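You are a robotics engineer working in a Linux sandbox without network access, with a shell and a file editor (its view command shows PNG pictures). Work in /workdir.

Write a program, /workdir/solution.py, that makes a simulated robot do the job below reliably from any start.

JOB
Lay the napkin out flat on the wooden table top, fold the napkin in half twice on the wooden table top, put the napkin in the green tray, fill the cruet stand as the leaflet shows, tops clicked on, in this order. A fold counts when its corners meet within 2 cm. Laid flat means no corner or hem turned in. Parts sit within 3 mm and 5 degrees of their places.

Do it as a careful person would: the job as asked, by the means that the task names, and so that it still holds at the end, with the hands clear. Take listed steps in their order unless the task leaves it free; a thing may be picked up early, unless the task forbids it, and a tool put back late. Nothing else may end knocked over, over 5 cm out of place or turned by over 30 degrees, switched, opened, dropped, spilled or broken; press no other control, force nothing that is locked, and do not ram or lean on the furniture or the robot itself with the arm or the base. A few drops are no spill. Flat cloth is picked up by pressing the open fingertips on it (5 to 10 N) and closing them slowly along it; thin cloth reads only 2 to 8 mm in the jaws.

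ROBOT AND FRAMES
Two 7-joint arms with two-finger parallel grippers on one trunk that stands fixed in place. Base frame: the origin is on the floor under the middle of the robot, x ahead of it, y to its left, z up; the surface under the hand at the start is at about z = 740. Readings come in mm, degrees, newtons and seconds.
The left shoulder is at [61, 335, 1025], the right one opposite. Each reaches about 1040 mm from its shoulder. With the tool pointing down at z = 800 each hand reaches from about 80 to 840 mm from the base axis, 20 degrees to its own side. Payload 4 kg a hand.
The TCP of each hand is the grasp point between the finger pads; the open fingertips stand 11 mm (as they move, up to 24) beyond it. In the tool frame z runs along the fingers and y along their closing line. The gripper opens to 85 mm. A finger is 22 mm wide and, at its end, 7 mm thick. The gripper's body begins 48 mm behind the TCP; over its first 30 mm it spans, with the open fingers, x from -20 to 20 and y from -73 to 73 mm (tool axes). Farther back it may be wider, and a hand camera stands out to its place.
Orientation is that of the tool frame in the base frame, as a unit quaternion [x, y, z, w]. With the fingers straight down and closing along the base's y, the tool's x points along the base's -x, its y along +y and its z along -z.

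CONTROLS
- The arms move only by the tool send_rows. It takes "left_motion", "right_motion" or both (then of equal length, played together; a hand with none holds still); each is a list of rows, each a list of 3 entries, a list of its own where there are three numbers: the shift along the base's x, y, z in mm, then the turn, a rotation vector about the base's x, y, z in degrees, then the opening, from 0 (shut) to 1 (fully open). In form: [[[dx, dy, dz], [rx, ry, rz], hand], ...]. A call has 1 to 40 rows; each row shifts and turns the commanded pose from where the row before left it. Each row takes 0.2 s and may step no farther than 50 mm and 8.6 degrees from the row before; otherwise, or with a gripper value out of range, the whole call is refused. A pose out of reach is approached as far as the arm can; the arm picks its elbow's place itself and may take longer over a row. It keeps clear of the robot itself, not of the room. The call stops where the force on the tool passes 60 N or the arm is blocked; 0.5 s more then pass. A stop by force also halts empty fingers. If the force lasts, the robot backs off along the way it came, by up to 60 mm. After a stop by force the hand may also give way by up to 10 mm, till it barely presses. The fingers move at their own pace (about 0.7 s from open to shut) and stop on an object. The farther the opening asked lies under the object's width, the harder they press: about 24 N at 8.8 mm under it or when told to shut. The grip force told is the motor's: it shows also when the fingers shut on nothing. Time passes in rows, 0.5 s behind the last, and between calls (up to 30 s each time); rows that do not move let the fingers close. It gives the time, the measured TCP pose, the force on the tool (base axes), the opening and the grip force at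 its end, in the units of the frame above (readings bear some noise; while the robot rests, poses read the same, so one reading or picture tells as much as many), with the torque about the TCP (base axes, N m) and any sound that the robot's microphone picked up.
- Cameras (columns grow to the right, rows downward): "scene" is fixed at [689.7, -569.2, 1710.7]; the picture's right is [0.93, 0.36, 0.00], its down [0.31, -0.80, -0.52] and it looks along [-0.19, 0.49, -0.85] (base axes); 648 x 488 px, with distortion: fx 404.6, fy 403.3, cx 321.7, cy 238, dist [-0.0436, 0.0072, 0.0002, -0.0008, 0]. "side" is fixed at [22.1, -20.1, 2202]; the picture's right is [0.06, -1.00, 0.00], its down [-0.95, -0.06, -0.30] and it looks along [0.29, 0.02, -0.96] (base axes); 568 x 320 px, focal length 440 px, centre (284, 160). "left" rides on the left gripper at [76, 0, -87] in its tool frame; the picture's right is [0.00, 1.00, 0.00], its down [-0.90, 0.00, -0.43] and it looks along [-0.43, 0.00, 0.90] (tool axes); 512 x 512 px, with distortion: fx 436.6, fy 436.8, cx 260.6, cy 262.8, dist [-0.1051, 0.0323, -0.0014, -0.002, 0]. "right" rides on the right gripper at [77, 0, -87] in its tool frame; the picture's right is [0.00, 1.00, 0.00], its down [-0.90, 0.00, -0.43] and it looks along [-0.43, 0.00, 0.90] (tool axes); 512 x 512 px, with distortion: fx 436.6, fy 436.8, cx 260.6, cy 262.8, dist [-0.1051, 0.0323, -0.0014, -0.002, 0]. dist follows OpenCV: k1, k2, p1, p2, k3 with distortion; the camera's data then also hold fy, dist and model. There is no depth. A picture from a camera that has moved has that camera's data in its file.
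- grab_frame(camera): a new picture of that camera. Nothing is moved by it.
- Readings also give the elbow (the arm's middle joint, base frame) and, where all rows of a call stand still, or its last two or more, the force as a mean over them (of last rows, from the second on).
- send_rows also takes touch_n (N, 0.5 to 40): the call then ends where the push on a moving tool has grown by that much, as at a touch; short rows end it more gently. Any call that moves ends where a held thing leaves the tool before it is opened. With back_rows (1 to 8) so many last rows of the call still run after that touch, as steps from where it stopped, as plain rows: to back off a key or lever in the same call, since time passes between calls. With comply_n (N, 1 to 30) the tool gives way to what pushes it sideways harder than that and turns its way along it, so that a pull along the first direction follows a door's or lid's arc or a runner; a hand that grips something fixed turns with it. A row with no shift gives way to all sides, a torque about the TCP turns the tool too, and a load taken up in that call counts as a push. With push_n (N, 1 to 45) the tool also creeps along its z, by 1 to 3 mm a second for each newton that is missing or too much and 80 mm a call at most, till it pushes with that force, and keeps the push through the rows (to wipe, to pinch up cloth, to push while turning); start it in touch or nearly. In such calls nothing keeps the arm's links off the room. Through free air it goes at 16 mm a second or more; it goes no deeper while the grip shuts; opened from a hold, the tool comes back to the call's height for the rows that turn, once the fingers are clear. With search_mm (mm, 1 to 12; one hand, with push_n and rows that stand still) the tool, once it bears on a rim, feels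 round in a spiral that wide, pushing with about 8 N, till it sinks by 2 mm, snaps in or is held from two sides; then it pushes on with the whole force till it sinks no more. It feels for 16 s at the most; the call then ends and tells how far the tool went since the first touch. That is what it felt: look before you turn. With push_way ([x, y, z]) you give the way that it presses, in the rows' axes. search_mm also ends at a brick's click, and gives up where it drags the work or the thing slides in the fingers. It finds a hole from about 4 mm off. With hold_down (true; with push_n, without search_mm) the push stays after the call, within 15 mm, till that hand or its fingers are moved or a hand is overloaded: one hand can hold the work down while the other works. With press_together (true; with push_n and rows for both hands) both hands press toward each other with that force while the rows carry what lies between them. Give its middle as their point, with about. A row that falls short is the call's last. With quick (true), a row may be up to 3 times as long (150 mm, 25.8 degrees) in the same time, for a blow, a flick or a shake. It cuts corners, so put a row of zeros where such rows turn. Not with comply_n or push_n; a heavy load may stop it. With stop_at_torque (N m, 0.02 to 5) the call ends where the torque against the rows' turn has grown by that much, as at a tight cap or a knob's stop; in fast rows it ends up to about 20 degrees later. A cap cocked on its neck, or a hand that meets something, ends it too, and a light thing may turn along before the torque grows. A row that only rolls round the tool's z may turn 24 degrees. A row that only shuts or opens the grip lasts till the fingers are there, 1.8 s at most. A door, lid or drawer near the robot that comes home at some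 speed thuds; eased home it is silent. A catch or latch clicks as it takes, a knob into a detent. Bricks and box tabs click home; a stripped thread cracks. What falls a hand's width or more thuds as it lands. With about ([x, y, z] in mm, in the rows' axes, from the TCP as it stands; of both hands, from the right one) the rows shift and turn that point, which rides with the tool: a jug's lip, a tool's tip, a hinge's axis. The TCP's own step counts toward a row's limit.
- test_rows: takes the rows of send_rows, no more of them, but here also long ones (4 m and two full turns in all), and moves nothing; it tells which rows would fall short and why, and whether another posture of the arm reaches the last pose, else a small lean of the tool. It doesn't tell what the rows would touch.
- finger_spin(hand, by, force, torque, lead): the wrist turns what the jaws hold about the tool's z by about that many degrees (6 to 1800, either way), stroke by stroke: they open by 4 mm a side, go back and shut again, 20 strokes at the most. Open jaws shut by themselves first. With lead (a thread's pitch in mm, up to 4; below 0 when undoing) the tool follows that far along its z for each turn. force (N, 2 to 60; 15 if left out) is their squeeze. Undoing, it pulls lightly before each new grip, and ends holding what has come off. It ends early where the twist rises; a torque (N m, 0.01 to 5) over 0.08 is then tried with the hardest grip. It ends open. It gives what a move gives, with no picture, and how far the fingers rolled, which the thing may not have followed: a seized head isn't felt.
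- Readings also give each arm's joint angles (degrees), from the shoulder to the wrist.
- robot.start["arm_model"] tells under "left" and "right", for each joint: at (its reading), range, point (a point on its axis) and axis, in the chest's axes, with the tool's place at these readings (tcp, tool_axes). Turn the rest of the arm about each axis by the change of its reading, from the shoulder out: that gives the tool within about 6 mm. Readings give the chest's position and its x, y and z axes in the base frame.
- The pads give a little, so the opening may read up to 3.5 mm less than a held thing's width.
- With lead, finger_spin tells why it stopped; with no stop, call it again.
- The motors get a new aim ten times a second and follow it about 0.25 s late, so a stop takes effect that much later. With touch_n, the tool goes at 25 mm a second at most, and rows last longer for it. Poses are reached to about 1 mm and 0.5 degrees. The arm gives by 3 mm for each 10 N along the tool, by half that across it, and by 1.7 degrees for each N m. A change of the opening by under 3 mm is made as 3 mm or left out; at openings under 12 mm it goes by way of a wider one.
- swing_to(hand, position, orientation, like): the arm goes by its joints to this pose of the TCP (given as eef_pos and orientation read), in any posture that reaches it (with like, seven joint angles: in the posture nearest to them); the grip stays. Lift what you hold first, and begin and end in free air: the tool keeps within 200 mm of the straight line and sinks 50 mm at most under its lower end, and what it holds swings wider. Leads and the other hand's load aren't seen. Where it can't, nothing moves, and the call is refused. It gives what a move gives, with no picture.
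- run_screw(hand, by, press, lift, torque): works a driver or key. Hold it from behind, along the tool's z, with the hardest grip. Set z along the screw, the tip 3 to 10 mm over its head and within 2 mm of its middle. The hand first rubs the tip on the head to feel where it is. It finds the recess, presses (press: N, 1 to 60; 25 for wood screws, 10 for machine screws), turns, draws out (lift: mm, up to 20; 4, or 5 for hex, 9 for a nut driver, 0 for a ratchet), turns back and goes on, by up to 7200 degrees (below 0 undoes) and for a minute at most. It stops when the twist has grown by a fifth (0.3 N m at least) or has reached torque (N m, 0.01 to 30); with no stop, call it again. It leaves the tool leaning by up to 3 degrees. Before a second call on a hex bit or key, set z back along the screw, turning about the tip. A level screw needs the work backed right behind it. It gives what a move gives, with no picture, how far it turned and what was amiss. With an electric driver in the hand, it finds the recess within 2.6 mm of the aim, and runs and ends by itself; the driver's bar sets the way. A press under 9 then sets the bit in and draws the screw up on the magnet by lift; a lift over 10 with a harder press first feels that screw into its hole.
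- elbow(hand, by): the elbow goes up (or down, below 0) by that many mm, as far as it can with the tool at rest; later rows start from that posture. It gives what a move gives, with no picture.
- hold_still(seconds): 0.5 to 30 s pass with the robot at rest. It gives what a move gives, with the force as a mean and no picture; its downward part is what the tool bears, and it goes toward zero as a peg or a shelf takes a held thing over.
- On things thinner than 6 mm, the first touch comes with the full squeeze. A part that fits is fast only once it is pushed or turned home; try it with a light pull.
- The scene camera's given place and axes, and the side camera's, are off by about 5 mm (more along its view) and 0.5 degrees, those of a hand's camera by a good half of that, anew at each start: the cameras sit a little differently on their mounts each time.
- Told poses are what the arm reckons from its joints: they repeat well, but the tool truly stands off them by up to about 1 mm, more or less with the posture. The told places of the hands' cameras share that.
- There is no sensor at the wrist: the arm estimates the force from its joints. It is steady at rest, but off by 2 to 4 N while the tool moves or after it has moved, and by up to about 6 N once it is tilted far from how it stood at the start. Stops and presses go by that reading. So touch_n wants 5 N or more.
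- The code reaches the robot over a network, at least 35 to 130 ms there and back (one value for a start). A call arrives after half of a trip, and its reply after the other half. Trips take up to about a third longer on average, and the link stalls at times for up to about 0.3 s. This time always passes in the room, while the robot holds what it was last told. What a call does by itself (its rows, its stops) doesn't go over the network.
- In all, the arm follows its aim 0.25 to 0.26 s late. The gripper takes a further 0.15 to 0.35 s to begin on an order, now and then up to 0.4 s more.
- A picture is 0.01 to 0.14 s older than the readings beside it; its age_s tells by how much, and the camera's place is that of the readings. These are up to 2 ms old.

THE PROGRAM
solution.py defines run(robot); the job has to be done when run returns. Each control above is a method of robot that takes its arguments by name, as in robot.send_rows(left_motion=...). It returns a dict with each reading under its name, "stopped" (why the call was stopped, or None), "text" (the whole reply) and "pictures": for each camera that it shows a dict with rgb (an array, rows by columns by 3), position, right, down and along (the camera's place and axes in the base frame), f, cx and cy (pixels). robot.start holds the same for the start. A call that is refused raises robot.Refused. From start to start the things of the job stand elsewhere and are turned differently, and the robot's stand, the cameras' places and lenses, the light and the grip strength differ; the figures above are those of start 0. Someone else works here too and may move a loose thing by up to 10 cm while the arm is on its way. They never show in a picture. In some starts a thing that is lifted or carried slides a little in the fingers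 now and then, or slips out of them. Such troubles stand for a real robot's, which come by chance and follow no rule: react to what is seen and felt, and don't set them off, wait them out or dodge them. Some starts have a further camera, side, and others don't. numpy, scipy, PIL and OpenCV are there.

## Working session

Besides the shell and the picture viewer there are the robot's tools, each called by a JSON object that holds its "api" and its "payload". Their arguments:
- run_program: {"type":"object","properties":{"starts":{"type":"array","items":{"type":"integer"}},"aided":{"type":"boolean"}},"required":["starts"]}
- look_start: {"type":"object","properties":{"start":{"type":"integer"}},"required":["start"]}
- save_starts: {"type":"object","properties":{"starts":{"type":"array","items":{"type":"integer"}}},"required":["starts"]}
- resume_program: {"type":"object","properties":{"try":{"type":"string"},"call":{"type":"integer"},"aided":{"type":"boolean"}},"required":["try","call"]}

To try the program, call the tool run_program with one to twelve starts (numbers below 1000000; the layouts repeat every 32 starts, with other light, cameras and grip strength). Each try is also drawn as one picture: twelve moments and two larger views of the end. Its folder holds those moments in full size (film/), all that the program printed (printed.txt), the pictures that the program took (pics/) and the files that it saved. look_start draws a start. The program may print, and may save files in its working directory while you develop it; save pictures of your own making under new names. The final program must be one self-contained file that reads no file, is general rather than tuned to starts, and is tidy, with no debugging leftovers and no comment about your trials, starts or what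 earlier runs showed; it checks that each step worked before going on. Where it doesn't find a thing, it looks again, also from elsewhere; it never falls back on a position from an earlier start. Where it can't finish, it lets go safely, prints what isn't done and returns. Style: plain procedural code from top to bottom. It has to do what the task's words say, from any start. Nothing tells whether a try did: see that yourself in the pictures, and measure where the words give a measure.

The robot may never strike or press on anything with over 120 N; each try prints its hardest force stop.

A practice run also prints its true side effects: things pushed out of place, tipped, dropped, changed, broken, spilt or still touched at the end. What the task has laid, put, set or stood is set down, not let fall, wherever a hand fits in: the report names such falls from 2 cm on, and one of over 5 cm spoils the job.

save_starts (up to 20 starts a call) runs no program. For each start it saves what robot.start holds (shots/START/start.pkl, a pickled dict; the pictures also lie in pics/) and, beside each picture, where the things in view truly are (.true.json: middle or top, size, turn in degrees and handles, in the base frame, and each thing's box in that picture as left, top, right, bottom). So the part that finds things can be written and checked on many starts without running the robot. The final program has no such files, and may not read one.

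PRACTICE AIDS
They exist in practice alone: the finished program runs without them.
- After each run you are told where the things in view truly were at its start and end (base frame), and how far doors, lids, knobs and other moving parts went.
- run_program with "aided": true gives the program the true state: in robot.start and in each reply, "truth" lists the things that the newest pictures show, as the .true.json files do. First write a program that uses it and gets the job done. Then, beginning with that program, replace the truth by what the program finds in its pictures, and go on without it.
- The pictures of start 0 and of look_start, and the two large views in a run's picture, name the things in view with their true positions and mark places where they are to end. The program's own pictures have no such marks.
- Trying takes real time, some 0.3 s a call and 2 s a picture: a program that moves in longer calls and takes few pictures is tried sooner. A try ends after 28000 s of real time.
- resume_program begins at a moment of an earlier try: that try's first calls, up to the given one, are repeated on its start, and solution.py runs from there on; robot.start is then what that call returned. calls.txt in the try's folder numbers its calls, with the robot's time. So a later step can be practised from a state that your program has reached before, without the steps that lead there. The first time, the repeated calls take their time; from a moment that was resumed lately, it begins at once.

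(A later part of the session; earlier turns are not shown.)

```bash
cd /workdir; cat dev/p6_cloth.py; sed -n 288,350p dev/p7_napkin.py
```

```text
# ---------------------------------------------------------------- seeing the napkin

# The napkin's side, its stripes and the narrower stripe along each hem.
NAPKIN, STRIPE, HEM_STRIPE = 312.0, 14.65, 9.5


def napkin_shape(pictures, middle, z=TABLE + 1):
    """The napkin as seen from straight above: its outline, anticlockwise, and its cells of one mm. None if not in view."""
    red, places = plan_view(pictures, "red", middle, 360, z, 1)
    free = on_table(places)
    red = (free & (red > 0.5)).astype(np.uint8)
    checks = cv2.morphologyEx(red, cv2.MORPH_CLOSE, disc(31))
    cloth, pale = (plan_view(pictures, name, middle, 360, z, 1)[0] for name in ("cloth", "paleness"))
    cloth = (cloth > 0.5) & (pale > 0.7 * np.median(np.r_[pale[red > 0], 0]))
    rim = cv2.dilate(red, disc(31)) & cloth & (board_distance(places[..., :2]) > 1)
    rim[rim > 0] = room_at(places[rim > 0], ["tray"]) > 3
    count, labels, sizes, _ = cv2.connectedComponentsWithStats(cv2.morphologyEx(checks | rim, cv2.MORPH_OPEN, disc(5)))
    if count < 2 or sizes[1:, cv2.CC_STAT_AREA].max() < 5000:
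        return None
    mask = ndimage.binary_fill_holes(labels == 1 + np.argmax(sizes[1:, cv2.CC_STAT_AREA]))
    border = max(cv2.findContours(mask.astype(np.uint8), cv2.RETR_EXTERNAL, cv2.CHAIN_APPROX_NONE)[0], key=len)[:, 0]
    line = ndimage.gaussian_filter1d(places[border[:, 1], border[:, 0], :2], 1.5, axis=0, mode="wrap")
    if cv2.contourArea(line.astype(np.float32), oriented=True) < 0:
        line = line[::-1]
    return {"outline": line, "cells": places[mask][:, :2]}


def add_relief(shape, second):
    """Notes how high the napkin stands everywhere: at that level its checks agree between its picture and a second one."""
    levels, likeness = np.arange(-8.0, 56.0), []
    for z in levels:
        views = [plan_view([picture], "light", shape["cells"].mean(0), 250, TABLE + z, 2)[0] for picture in (shape["picture"], second)]
        one, other = (view - blurred(view, 2.4) for view in views)
        likeness.append(blurred(one * other, 2.4) / np.sqrt((blurred(one ** 2, 2.4) + 2e-4) * (blurred(other ** 2, 2.4) + 2e-4)))
    shape["relief"] = np.where(np.max(likeness, 0) > 0.55, levels[np.argmax(likeness, 0)], 20).astype(np.float32)
    shape["origin"] = shape["cells"].mean(0) - 250
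    shape["relief"] -= min(bulge(shape, shape["cells"][::5], 5), 5)


def bulge(shape, points, percent=85):
    """How high the napkin stands at the highest of some points. A single layer lies flat; a fold stands up as a roll."""
    return float(np.percentile(sample(shape["relief"], (points - shape["origin"])[:, ::-1] / 2), percent))


def check_likeness(redness, stripes):
    """How like each row of samples is to each of the check patterns; these are told as stripe numbers along both threads."""
    patterns = np.array([0.0, 0.4, 1.0])[(np.floor(stripes) % 2).sum(-1).astype(int)]
    redness, patterns = (layer - layer.mean(1, keepdims=True) for layer in (redness, patterns))
    return redness @ patterns.T / np.outer(np.linalg.norm(redness, axis=1) + 0.1, np.linalg.norm(patterns, axis=1))


def hem_match(picture, point, along, inward):
    """How well the napkin's edge has the stripes of a hem about a point. Along a fold they run askew or begin elsewhere."""
    patch = np.mgrid[-18:19:3, 2:23:2.5].reshape(2, -1).T
    places = point + (patch + np.array([[0, -2], [0, 0], [0, 2]])[:, None]) @ np.array([along, inward])
    redness = sample(softened(picture, "redness", 0.5), project(picture, np.insert(places, 2, TABLE + 1, axis=-1)))
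    return check_likeness(redness, (patch - [0, HEM_STRIPE]) / STRIPE + np.mgrid[0:2:0.2, 0:2].reshape(2, -1).T[:, None]).max()


def corner_match(picture, values, sigma):
    """How well corners (x, y, heading of the first hem) match, for each colouring of the stripes at their two hems."""
    steps = np.arange(2.0, 39.0, 3.0)
    patch = np.stack(np.meshgrid(steps, steps, indexing="ij"), -1).reshape(-1, 2)
    stripes = (patch - HEM_STRIPE) / STRIPE + 1 + np.array([(0, 0), (0, 1), (1, 0), (1, 1)])[:, None]
    hems = [np.vstack([np.c_[steps, 0 * steps + side], np.c_[0 * steps + side, steps]]) for side in (2.0, -2.0)]
    frames = turn(np.outer(values[:, 2], -UP))[:, :2]
    redness, inside, outside = (
        sample(softened(picture, name, sigma / 2), project(picture, np.c_[values[:, :2], 0 * values[:, 0] + TABLE + 2][:, None] + points @ frames))
        for name, points in (("redness", patch), ("cloth", hems[0]), ("cloth", hems[1])))
    return check_likeness(redness, stripes) * np.maximum((inside - outside).mean(1, keepdims=True), 0)


def corner_near(picture, point, yaw, reach):
    """The best match for a corner of the napkin near a point: its place, its two hems, their colours and its score."""
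    guesses = grid_about(point, reach, 3, yaw + np.arange(-20, 21, 5))
    values, score = best_fit(lambda values, sigma: corner_match(picture, values, sigma).max(1), guesses, [1.5, 1.5, 3])
    second_is_red, first_is_red = divmod(int(corner_match(picture, values[None], 1.0).argmax()), 2)
    return {"point": values[:2], "hems": direction(values[2] + np.array([0, 90])).T, "red": (first_is_red, second_is_red), "score": score}


def true_corners(shape):
    """The corners of the outline, each with how well it has the stripes of the napkin's own corners."""
    line = shape["outline"]
    ahead, behind = (np.roll(line, step, axis=0) - line for step in (-22, 22))
    angle = (heading(behind.T) - heading(ahead.T)) % 360
    sharpest = np.nonzero((angle == ndimage.minimum_filter1d(angle, 31, mode="wrap")) & (angle < 135))[0]
    return [corner_near(shape["picture"], line[index], heading(ahead[index]) + angle[index] / 2 - 45, 6) for index in sharpest]


def as_rectangle(shape):
    """Straight lines through the outline's four sides: their corners, anticlockwise from the near right, their lengths and its worst stray."""
    line = shape["outline"]
    corners = cv2.boxPoints(cv2.minAreaRect(line.astype(np.float32))).astype(float)
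    corners = corners[np.argsort(heading((corners - corners.mean(0)).T))]
    for _ in range(3):
        sides = []
        for first, second in zip(corners, np.roll(corners, -1, axis=0)):
            along = unit(second - first)
            share, off = (line - first) @ along / distance(first, second), (line - first) @ [-along[1], along[0]]
            near = line[(share > 0.08) & (share < 0.92) & (np.abs(off) < 40)]
            vx, vy, x, y = cv2.fitLine(np.vstack([near, first, second]).astype(np.float32), cv2.DIST_HUBER, 2, 0.01, 0.01)[:, 0]
            sides.append([vy, -vx, vy * x - vx * y])
        corners = np.array([np.linalg.lstsq(pair[:, :2], pair[:, 2], rcond=None)[0]
                            for pair in np.stack([np.roll(sides, 1, axis=0), sides], 1)])
    stray = max(abs(cv2.pointPolygonTest(corners.astype(np.float32), point.tolist(), True)) for point in line[::3])
    gaps = np.linalg.norm(line[:, None] - corners, axis=2).min(0)
    return corners, np.linalg.norm(np.roll(corners, -1, axis=0) - corners, axis=1), max(stray, gaps.max() - 3)


def open_share(shape):
    return len(shape["cells"]) / NAPKIN ** 2


def nothing_turned_in(shape):
    """Whether the spread napkin shows its own corners and hems. Opposite hems differ in colour; one turned in shows the wrong one."""
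    rough = as_rectangle(shape)[0]
    corners = [corner_near(shape["picture"], point, heading(after - point), 9) for point, after in zip(rough, np.roll(rough, -1, axis=0))]
    points, reds = (np.array([corner[key] for corner in corners]) for key in ("point", "red"))
    colours_fit = all(reds[:, 0] == np.roll(reds[:, 1], -1)) and all(reds[:, 0] != np.roll(reds[:, 0], 2))
    dent = max(cv2.pointPolygonTest(points.astype(np.float32), point.tolist(), True) for point in shape["outline"][::3])
    shortest = np.linalg.norm(points - np.roll(points, 1, axis=0), axis=1).min()
    return colours_fit and min(corner["score"] for corner in corners) > 0.22 and dent < 11 and shortest > NAPKIN - 16


def hem_middle(picture, first, second):
    """The napkin's own middle on the side from one corner to the next: the nearest place where its stripes change."""
    along, middle = unit(second - first), (first + second) / 2
    offsets, depths = np.arange(-2 * STRIPE, 2 * STRIPE, 0.5), np.arange(3, 3 + 2 * STRIPE)
    places = at_height(middle, TABLE + 1) + offsets[:, None, None] * at_height(along, 0) + depths[:, None] * np.cross(UP, at_height(along, 0))
    profile = sample(softened(picture, "redness", 0.5), project(picture, places)).mean(1)
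    reddest = np.angle((profile - profile.mean()) @ np.exp(1j * np.pi * offsets / STRIPE)) * STRIPE / np.pi
    return middle + along * wrap(reddest + STRIPE / 2, STRIPE)
        for holds in ((first, second), (second, first)):
            if holds[0]["point"][1] > holds[1]["point"][1] - 90 and all(cost > -worth for cost, _ in plans):
                cost, plan = plan_spreading(*holds)
                plans += [(cost / 15 - worth, plan)] * int(cost < 14)
    return min(plans, key=lambda entry: entry[0])[1] if plans else None


def spread(plan):
    """Lifts the napkin by two places, draws it taut and lays it down again. False if the hands found no hold."""
    span, turns, way = plan["span"], plan["turns"], plan["way"]
    if not pinch(pair_at(plan["middle"], plan["z"], plan["angle"], span, turns), PINCH_WIDTH):
        return False
    (start, end), angle = laying_line(way), 90 + wrap(plan["angle"] - 90)
    level = {hand: np.array([plan["off"][hand] - 90, 0.0, 0.0]) for hand in HANDS}
    stops = [pair_at(plan["middle"], TABLE + 110, angle, span - 12, turns)]
    for share in (0.25, 0.5, 0.75, 1.0):
        blend = {hand: level[hand] + (1 - share) * (turns[hand] + np.array([plan["angle"] - angle, 0, 0]) - level[hand]) for hand in HANDS}
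        stops.append(pair_at(plan["middle"] + (work_middle() - plan["middle"]) * share, TABLE + min(110 + 330 * share, 335),
                             angle + (90 - angle) * share, min(span - 12, span + (205 - span) * share), blend))
    follow(route(stops, 35))
    wide = np.arange(3.0, (276 - distance(*map(fingertips, HANDS))) / 2, 3.0)
    if len(wide) and holding():
        follow({hand: [(position(hand) + [0, SIDE[hand] * step, 0], orientation(hand)) for step in wide] for hand in HANDS}, touch_n=6)
    span = distance(*map(fingertips, HANDS)) - 4
    lay_down(start, end - [way * 12, 0], TABLE + 30, 254, 90, span, level)
    comb_out(end, way, span, level)
    if span < 255 and share_a_hem(*plan["holds"].values()):
        set_grip(HANDS, [0] * 4, push_n=4)
        slide_fingers({hand: np.array([0.0, SIDE[hand]]) for hand in HANDS}, [13, 28, *[PINCH_WIDTH] * 3], 4)
    clear_off()
    return True


def comb_out(end, way, span, turns):
    """Touches down moving inward and back, which brushes the tips that hang beside the fingers outward on the table."""
    follow(route([pair_at(end - [way * back, 0], TABLE + z, 90, span - narrower, turns)
                  for back, z, narrower in ((14, 24, 10), (22, 7, 36), (22, 7, 36), (0, 7, 0))], 7))


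def both_ways(stages, span, yaws, width, roll=0.0):
    """The better of the two ways to share out the ends of a line: its cost, stages and turns."""
    plans = []
    for flip in (0, 180):
        turned = [(middle, z, angle + flip) for middle, z, angle in stages]
        crossed = max(abs(wrap(turned[0][2] - 90)) - 95, 0)
        if crossed < 45:
            cost, turns = plan_pair(turned, span, dict.fromkeys(HANDS, yaws), width, roll * (1 - flip / 90))
            plans.append((cost + crossed / 8, turned, turns))
    return min(plans, key=lambda plan: plan[0])


def smooth(shape, share, width):
    """Draws ridges out with the fingertips of both hands, on each line at a share of the sides where the napkin lies too narrow."""
    corners, line, pulls = as_rectangle(shape)[0], shape["outline"], 0
    for turns, place in ((0, share), (0, 1 - share), (1, share), (1, 1 - share)):
        first, second, third, fourth = np.roll(corners, turns, axis=0)
        start, end = first + (second - first) * place, fourth + (third - fourth) * place
        middle, way = (start + end) / 2, unit(end - start)
        frame = np.array([way, [-way[1], way[0]]])
        along, aside = ((line - middle) @ frame.T).T
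        ends = [np.mean([along[np.argmin(np.abs(aside - finger) + 999 * (along * sense < 0))] for finger in (-width / 2, width / 2)])
                for sense in (1, -1)]
        span, middle = ends[0] - ends[1], middle + way * sum(ends) / 2
```

```bash
cd /workdir; cat dev/xlib.py dev/x10.py dev/x5.py dev/build.sh dev/ed.py; cat dev/t28.py; cat dev/t29.py
```

```text
import time, json, traceback
LOG=open('log.txt','w'); JL=open('joints.txt','w')
np.set_printoptions(suppress=True,linewidth=170,precision=1)
def log(*a):
    print(*a,file=LOG,flush=True)
X={'n':0,'calls':0,'truth':{},'tag':''}
class Spy:
    def __init__(s,robot): s.r=robot; s.start=robot.start; s.Refused=robot.Refused
    def __getattr__(s,name):
        def call(**k):
            r=getattr(s.r,name)(**k); X['calls']+=1
            if 'right_eef_pos' in r: print(X['calls'],name,r['clock'],*(f"{h[0]} {np.round(r[h+'_eef_pos'])} {np.round(r[h+'_joint angles'])}" for h in HANDS),file=JL,flush=True)
            if name=='grab_frame':
                X['n']+=1; h=k['camera']; p=r['pictures'][h]; f=f"x{X['n']:03d}_{X['tag']}"; X['file']=f
                cv2.imwrite(f+'.png',p['rgb'][:,:,::-1]); d={a:(v.tolist() if hasattr(v,'tolist') else v) for a,v in p.items() if a!='rgb'}
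                if h in HANDS: d.update(hand=h,tcp=position(h).tolist(),axes=orientation(h).tolist(),opening=opening(h))
                d['truth']=X['last']=r.get('truth') or []; json.dump(d,open(f+'.json','w'))
            elif name=='send_rows':
                hs=[h for h in HANDS if h+'_motion' in k]; o={a:v for a,v in k.items() if 'motion' not in a}
                extra=[l for l in r['text'].split('\n') if l.startswith(('heard','the right tool','the left tool')) or 'short' in l]
                if o or r['stopped'] or extra or X.get('all') or (len(k[hs[0]+'_motion'])==1 and not any(k[hs[0]+'_motion'][0][0])):
                    log(f"    c{X['calls']} t{r['clock']:.0f}",*(f"{h[0]}{np.array(r[h+'_eef_pos'])} F{np.array(r[h+'_contact_force']).round()} o{r[h+'_opening']}" for h in hs),o or '',(r['stopped'] or '').split(':',1)[-1][:46],[e[:130] for e in extra] or '',reading(hs[0],'joint angles').round() if 'short' in r['text'] else '')
            elif name=='test_rows' and 'fall short' in r['text']: log('    test:',r['text'][:170].replace('\n',' ').replace('(1 is at the shoulder)',''),reading([h for h in HANDS if h+'_motion' in k][0],'joint angles').round())
            elif name=='elbow': log('    elbow',reading(k['hand'],'joint angles').round(),'->',np.round(r[k['hand']+'_joint angles']))
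            return r
        return call
def true_of(name):
    return [t for t in X.get('last',[]) if t['name']=={'pourer':'pourer','top':'shaker top'}.get(KINDS.get(name),{'stand':'cruet stand'}.get(name,name))]
def short(a):
    if isinstance(a,dict): return a.get('name','{}')
    if isinstance(a,(float,np.floating)): return f'{a:.0f}'
    return a if isinstance(a,(str,int,bool)) else ''
def trace(name,after=None):
    f=globals()[name]
    def g(*a,**k):
        old=X['tag']; X['tag']=(name+'-'+str(short(a[0]) if a else '')).replace(' ','-').strip('-')
        if not after: log(f"{name} {' '.join(str(short(x)) for x in a)} c{X['calls']} t{state['reply']['clock']:.0f}")
        try: r=f(*a,**k)
        except Lost: log('  LOST in',name); raise
        finally: X['tag']=old
        if after: after(r,*a)
        return r
    g.__name__=name; globals()[name]=g
def a_locate(r,name,yaw):
    s=state[name]; c=s['foot']+s['axis']*height_of(name)/2; T=true_of(name); t=min(T,key=lambda t:distance(t['centre'],c)) if T else None
    log('  locate',name,X['file'][:4],c.round(),f"tilt {tilt_of(s['axis']):.0f} to {heading(s['axis']):.0f} s{s['score']:.2f}",*(('err',c-t['centre'],'tilt',t['tilt']) if t else ()))
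def a_stand(r,yaw,*a):
    s=state['stand']; T=true_of('stand')
    log('  stand',X['file'][:4],s['foot'].round(),f"s{s['score']:.2f}",*(('err',s['foot']+13*UP-T[0]['centre'],round(wrap(s['yaw']-T[0]['yaw'],90),1)) if T else ()))
    if not a and state['placed']:
        n=state['placed'][-1]; c=seat_of(n)+UP*height_of(n)/2; T=true_of(n)
        if T: t=min(T,key=lambda t:distance(t['centre'],c)); log('  PLACED',n,'true-seat',t['centre']-c,'tilt',t['tilt'])
def a_take(r,name,up): log('  took',name,*(('foot',r['foot'],'pitch',round(np.degrees(np.arctan2(r['axis'][0],-r['axis'][2]))),'gf',state['reply']['right_gripper_force']) if r else ('NONE',)))
def xinit(robot):
    state.update(robot=Spy(robot),reply=robot.start,cameras={},placed=[],clicks=0,random=np.random.default_rng(0),grip={h:(85.0 if robot.start[h+'_opening']>80 else 0.0 if robot.start[h+'_opening']<9 else robot.start[h+'_opening']) for h in HANDS})
    for n in('survey','set_aside','lay_ready','recover','mount','park_stand','fit_in','press_home','first_look'): trace(n)
    trace('locate',a_locate); trace('locate_stand',a_stand); trace('take',a_take); trace('sits_in_place',lambda r,n:log('  sits',n,r)); before('let_go',lambda:'held' in state and 'stand' in state and log('  depth',round(foot_height(state['held'])-seat_of(state['held']['name'])[2],1))); X['t0']=time.time()
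def guarded(f,*a):
    try: f(*a); log('DONE',f.__name__,f"t{state['reply']['clock']:.0f} real {time.time()-X['t0']:.0f}"); return True
    except Unfinished as e: log('UNFINISHED',f.__name__,e)
    except Exception: log('CRASH',traceback.format_exc()[-900:])

def plan_png(shape,tag,marks=()):
    p=shape['picture']; o=np.arange(-200,200,1.0); mid=(shape['outline'].min(0)+shape['outline'].max(0))/2; P=np.stack(np.meshgrid(mid[0]-o,mid[1]-o,[741.],indexing='ij'),-1)[:,:,0]
    im=cv2.remap(p['rgb'][:,:,::-1].copy(),project(p,P).astype(np.float32),None,cv2.INTER_CUBIC); px=lambda q:(int(round(mid[1]-q[1]+200)),int(round(mid[0]-q[0]+200)))
    for q in shape['outline'][::5]: cv2.circle(im,px(q),0,(255,255,0),-1)
    for i,q in enumerate(shape['truth'].get('own_corners',[])): cv2.putText(im,str(i),px(q),0,0.45,(255,0,0),2); cv2.circle(im,px(q),2,(255,0,0),-1)
    for a,b,col in marks: cv2.line(im,px(a),px(b),col,2)
    cv2.putText(im,tag,(4,392),0,0.6,(0,255,255),2); cv2.imwrite(shape['file'],im)
def a_see(shape,*a):
    T=true_of('napkin'); t=shape['truth']=T[0] if T else {}; c,sides,stray=as_rectangle(shape); shape['file']='n'+X['file'][1:4]+'.png'; X['shape']=shape
    C=np.array(t.get('own_corners',np.zeros((4,3)))); d=lambda i,j:round(distance(C[i],C[j])); D=sorted(d(i,j) for i in range(4) for j in range(i))
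    shape['tag']=f"{t.get('lies_open')} "+(f"gap {D[-1]}" if D[-1]<60 else f"gaps {D[0]},{D[1]}" if D[1]<60 else '')+f" st{stray:.0f}"; plan_png(shape,shape['tag'])
    log('  SEE',shape['file'],shape['tag'],'sides',sides.round(),'z',C[:,2]-740,'top',t.get('top_z'),'mid',c.mean(0).round())
def a_pinch(r,poses,width,*a):
    log('  pinch',width,*(f"{h[0]} yaw {yaw_and_lean(p[1])[0]:.0f} lean {np.linalg.norm(yaw_and_lean(p[1])[1]):.0f} o{opening(h)}" for h,p in poses.items()))
    if 'shape' in X: plan_png(X['shape'],X['shape']['tag'],[((p[0]+p[1][:,2]*24-p[1][:,1]*width/2),(p[0]+p[1][:,2]*24+p[1][:,1]*width/2),(0,255,0) if h=='left' else (255,0,255)) for h,p in poses.items()])
def a_corners(r,shape):
    C=np.array(X['shape']['truth'].get('own_corners',np.zeros((4,3))))[:,:2]
    log('  corners',*(f"{a['worth']:.2f}/{b['worth']:.2f}{a['red']}:{np.argmin(D)}@{D.min():.0f}".replace(', ','') for a,b in r if a['red'] and max(a['worth'],b['worth'])>0 for D in [np.linalg.norm(C-(a['point']-37*a['along']-15*a['inward']),axis=1)]),'hems',sum(not a['red'] and a['worth']>0.2 for a,b in r))
def a_relief(r,s,p):
    o=np.arange(-200,200,1.0); mid=(s['outline'].min(0)+s['outline'].max(0))/2; P=np.stack(np.meshgrid(mid[0]-o,mid[1]-o,indexing='ij'),-1)
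    im=cv2.applyColorMap(np.clip((sample(s['relief'],(P-s['origin'])[...,::-1]/2)+2)*10,0,255).astype(np.uint8),cv2.COLORMAP_TURBO)
    M=np.zeros((400,400),np.uint8); cv2.fillPoly(M,[np.round((mid-s['outline']+200)[:,::-1]).astype(np.int32)],1); im[M==0]=0; cv2.imwrite('h'+s['file'][1:],im)
def tips(tag,cams=('scene',)):
    for c in cams: X['tag']=tag+'-'+c; state['robot'].grab_frame(camera=c)
    if not true_of('napkin'): return log('  TIP',tag,'unseen')
    C=np.array(true_of('napkin')[0]['own_corners']); out=[]
    for h in HANDS:
        t=fingertips(h); k=int(np.argmin(np.linalg.norm(C-t,axis=1))); d=C[k]-t
        out.append(f"{h[0]}{k} out {d[1]*SIDE[h]:.0f} x {d[0]:.0f} z{C[k][2]-740:.0f} o{opening(h)} |")
    log('  TIP',tag,X['file'][:4],*out)
def a_lay(r,start,end,floor,hang,angle,span,turns):
    log('  laid',start.round(),end.round(),f'span {span:.0f}',*(f"{h[0]} o{opening(h)} err {np.linalg.norm(position(h)-pair_at(end,floor+6,angle,span,turns)[h][0]):.0f}" for h in turns))
    pass
def napkin_traces():
    for n in('spread','smooth','turn_out','fetch_napkin','fold_first','fold_second','put_in_tray','uncover_stand','slide_pressed'): trace(n)
    trace('see_napkin',a_see); trace('pinch_up',a_pinch); trace('possible_holds',a_corners); trace('add_relief',a_relief); trace('lay_down',a_lay); trace('corners_meet',a_meet)
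    trace('choose_holds',lambda r,*a:log('  holds',r and ''.join('C' if h['red'] else 'a' for h in r['holds'].values())+f" span {r['span']:.0f} way {r['way']} angle {r['angle']:.0f} final {share_a_hem(*r['holds'].values())} worth {[round(h['worth'],2) for h in r['holds'].values()]}"))
    trace('locate_tray',lambda r:log('  tray',state['tray']))
def a_meet(r,shape,loose=0):
    c=np.roll(as_rectangle(shape)[0],-loose,axis=0); L=shape['outline'][np.linalg.norm(shape['outline']-c[0],axis=1)<60]; o=heading(c[0]-c[2])
    log('  MEET',bool(r),shape['tag'],[round(distance(*L[np.argmax(L@direction(o+np.array([-a,a])),axis=0)])) for a in (27,31,35)] if len(L) else '',(np.array(shape['truth'].get('own_corners',np.zeros((4,3))))-[0,0,740]).astype(int).tolist())

def resumed(robot,board,tray,leaflet):
    r=robot.hold_still(seconds=0.5); robot.start.update({k:v for k,v in r.items() if k not in robot.start})
    robot.start.setdefault('arm_model',{'left':{'axis':[[0,0,-1]]*7,'tool_axes':[[0,0,-1]]*3},'right':{'axis':[[0,0,1]]*7,'tool_axes':[[0,0,-1]]*3}})
    xinit(robot); napkin_traces(); state['reply']=r
    for k,v in (('board',board),('tray',tray),('leaflet',leaflet)): state[k]={'foot':np.array([v[0],v[1],740.]),'yaw':v[2]}
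def peek(tag,cams=('scene',)):
    for c in cams: X['tag']=tag+'-'+c; state['robot'].grab_frame(camera=c)
    T=true_of('napkin')
    if T: C=np.array(T[0]['own_corners']); log('  PEEK',tag,X['file'][:4],(C-[0,0,740]).astype(int).tolist(),'top',T[0]['top_z'],[opening(h) for h in HANDS])
def before(name,f):
    g=globals()[name]; globals()[name]=lambda *a,**k:(f(),g(*a,**k))[1]
def after(name,f):
    g=globals()[name]; globals()[name]=lambda *a,**k:(g(*a,**k),f())[0]
def run(robot):
    xinit(robot); napkin_traces(); globals().update(MOST_FOLDS=1)
    f=choose_holds
    def capped(*a):
        if state['reply']['clock']>CAP: raise Unfinished('time cap')
        return f(*a)
    globals()['choose_holds']=capped
    g=corners_meet
    globals()['corners_meet']=lambda s,l=0: g(s,l) or folded_to(s,NAPKIN/2+4,NAPKIN/2+4)
    before('fold_second',lambda:peek('strip',('right',))); after('take_loose_corners',lambda:peek('taken',('right',)))
    if guarded(first_look) and guarded(clear_work_area): guarded(do_napkin)
CAP=380

def run(robot):
    xinit(robot); napkin_traces(); globals().update(MOST_PASSES=9,MOST_FOLDS=2,print=lambda *a,**k:(LOG.write(' '.join(map(str,a))+'\n'),LOG.flush()))
    f=choose_holds
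    def capped(*a):
        if state['reply']['clock']>620: raise Unfinished('time cap')
        return f(*a)
    globals()['choose_holds']=capped
    if guarded(first_look):
        for step in (clear_work_area,do_napkin,fill_stand): guarded(step) or let_go_safely()
        for h in HANDS: rest(h)
#!/bin/bash
# build.sh [experiment]: assembles solution.py
cd /workdir
if [ -n "$1" ]; then cat dev/p[0-8]*.py dev/xlib.py dev/$1.py > solution.py; else cat dev/p[0-9]*.py > solution.py; fi
python3 -m py_compile solution.py && wc -l solution.py
def edit(f):
    global s,F
    F='/workdir/dev/'+f; s=open(F).read()
def save(): open(F,'w').write(s)
def rep(a,b):
    global s
    assert s.count(a)==1,(s.count(a),a)
    s=s.replace(a,b)
def block(start,end,new):
    global s
    i=s.index(start); j=s.index(end,i) if end else len(s)
    s=s[:i]+new+s[j:]
import sys,glob,json,re,numpy as np
np.set_printoptions(suppress=True,precision=0,linewidth=200)
for d in sorted(glob.glob(f'/workdir/runs/{sys.argv[1]}_*')):
  for f in sorted(glob.glob(d+'/x*taken*.json')):
    c=json.load(open(f)); T=[t for t in c['truth'] if t['name']=='napkin'][0]; C=np.array(T['own_corners']); A=np.array(c['axes']); tip=np.array(c['tcp'])+A[:,2]*24
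    k=np.argsort(np.linalg.norm(C-tip,axis=1))[:2]
    print(d[-3:],'o',c['opening'],'tip',tip-[0,0,740],'z',A[:,2].round(2)*100,'corners in tool(tip)',*((C[i]-tip)@A for i in k), 'heights',C[k,2]-740)
# corners of the folded napkin relative to the bottom one: (along toward crease 2, across toward crease 1)
from v import *
np.set_printoptions(suppress=True,precision=0,linewidth=200)
for d in sorted(glob.glob(f'/workdir/runs/{sys.argv[1]}_*')):
  order=None
  for f in sorted(glob.glob(d+'/x*.json')):
    T=[t for t in json.load(open(f))['truth'] if t['name']=='napkin']
    if not T: continue
    C=np.array(T[0]['own_corners']); tag=f.split('/')[-1][5:-5]
    if 'strip' in tag:
        o=np.argsort(C[:,0]); near,far=o[:2],o[2:]; order=[*near[np.argsort(-C[near,1])],*far[np.argsort(C[far,1])]]; print(); print(d[-3:],end=' ')
        # bottom near, top near, former top far, former bottom far
    if order is not None and T[0]['lies_open']<0.35:
        C=C[order]; m=np.array(T[0]['centre'] if 'centre' in T[0] else T[0]['middle']); y=heading(m-C[0])-45; R=np.array([direction(y),direction(y+90)]).T
        print(f"| {f.split('/')[-1][1:4]} y{y:.0f}",*(str(((c-C[0])[:2]@R).round().astype(int).tolist()).replace(' ','') for c in C[1:]),f"t{T[0]['top_z']-740:.0f}",end=' ')
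print()
```

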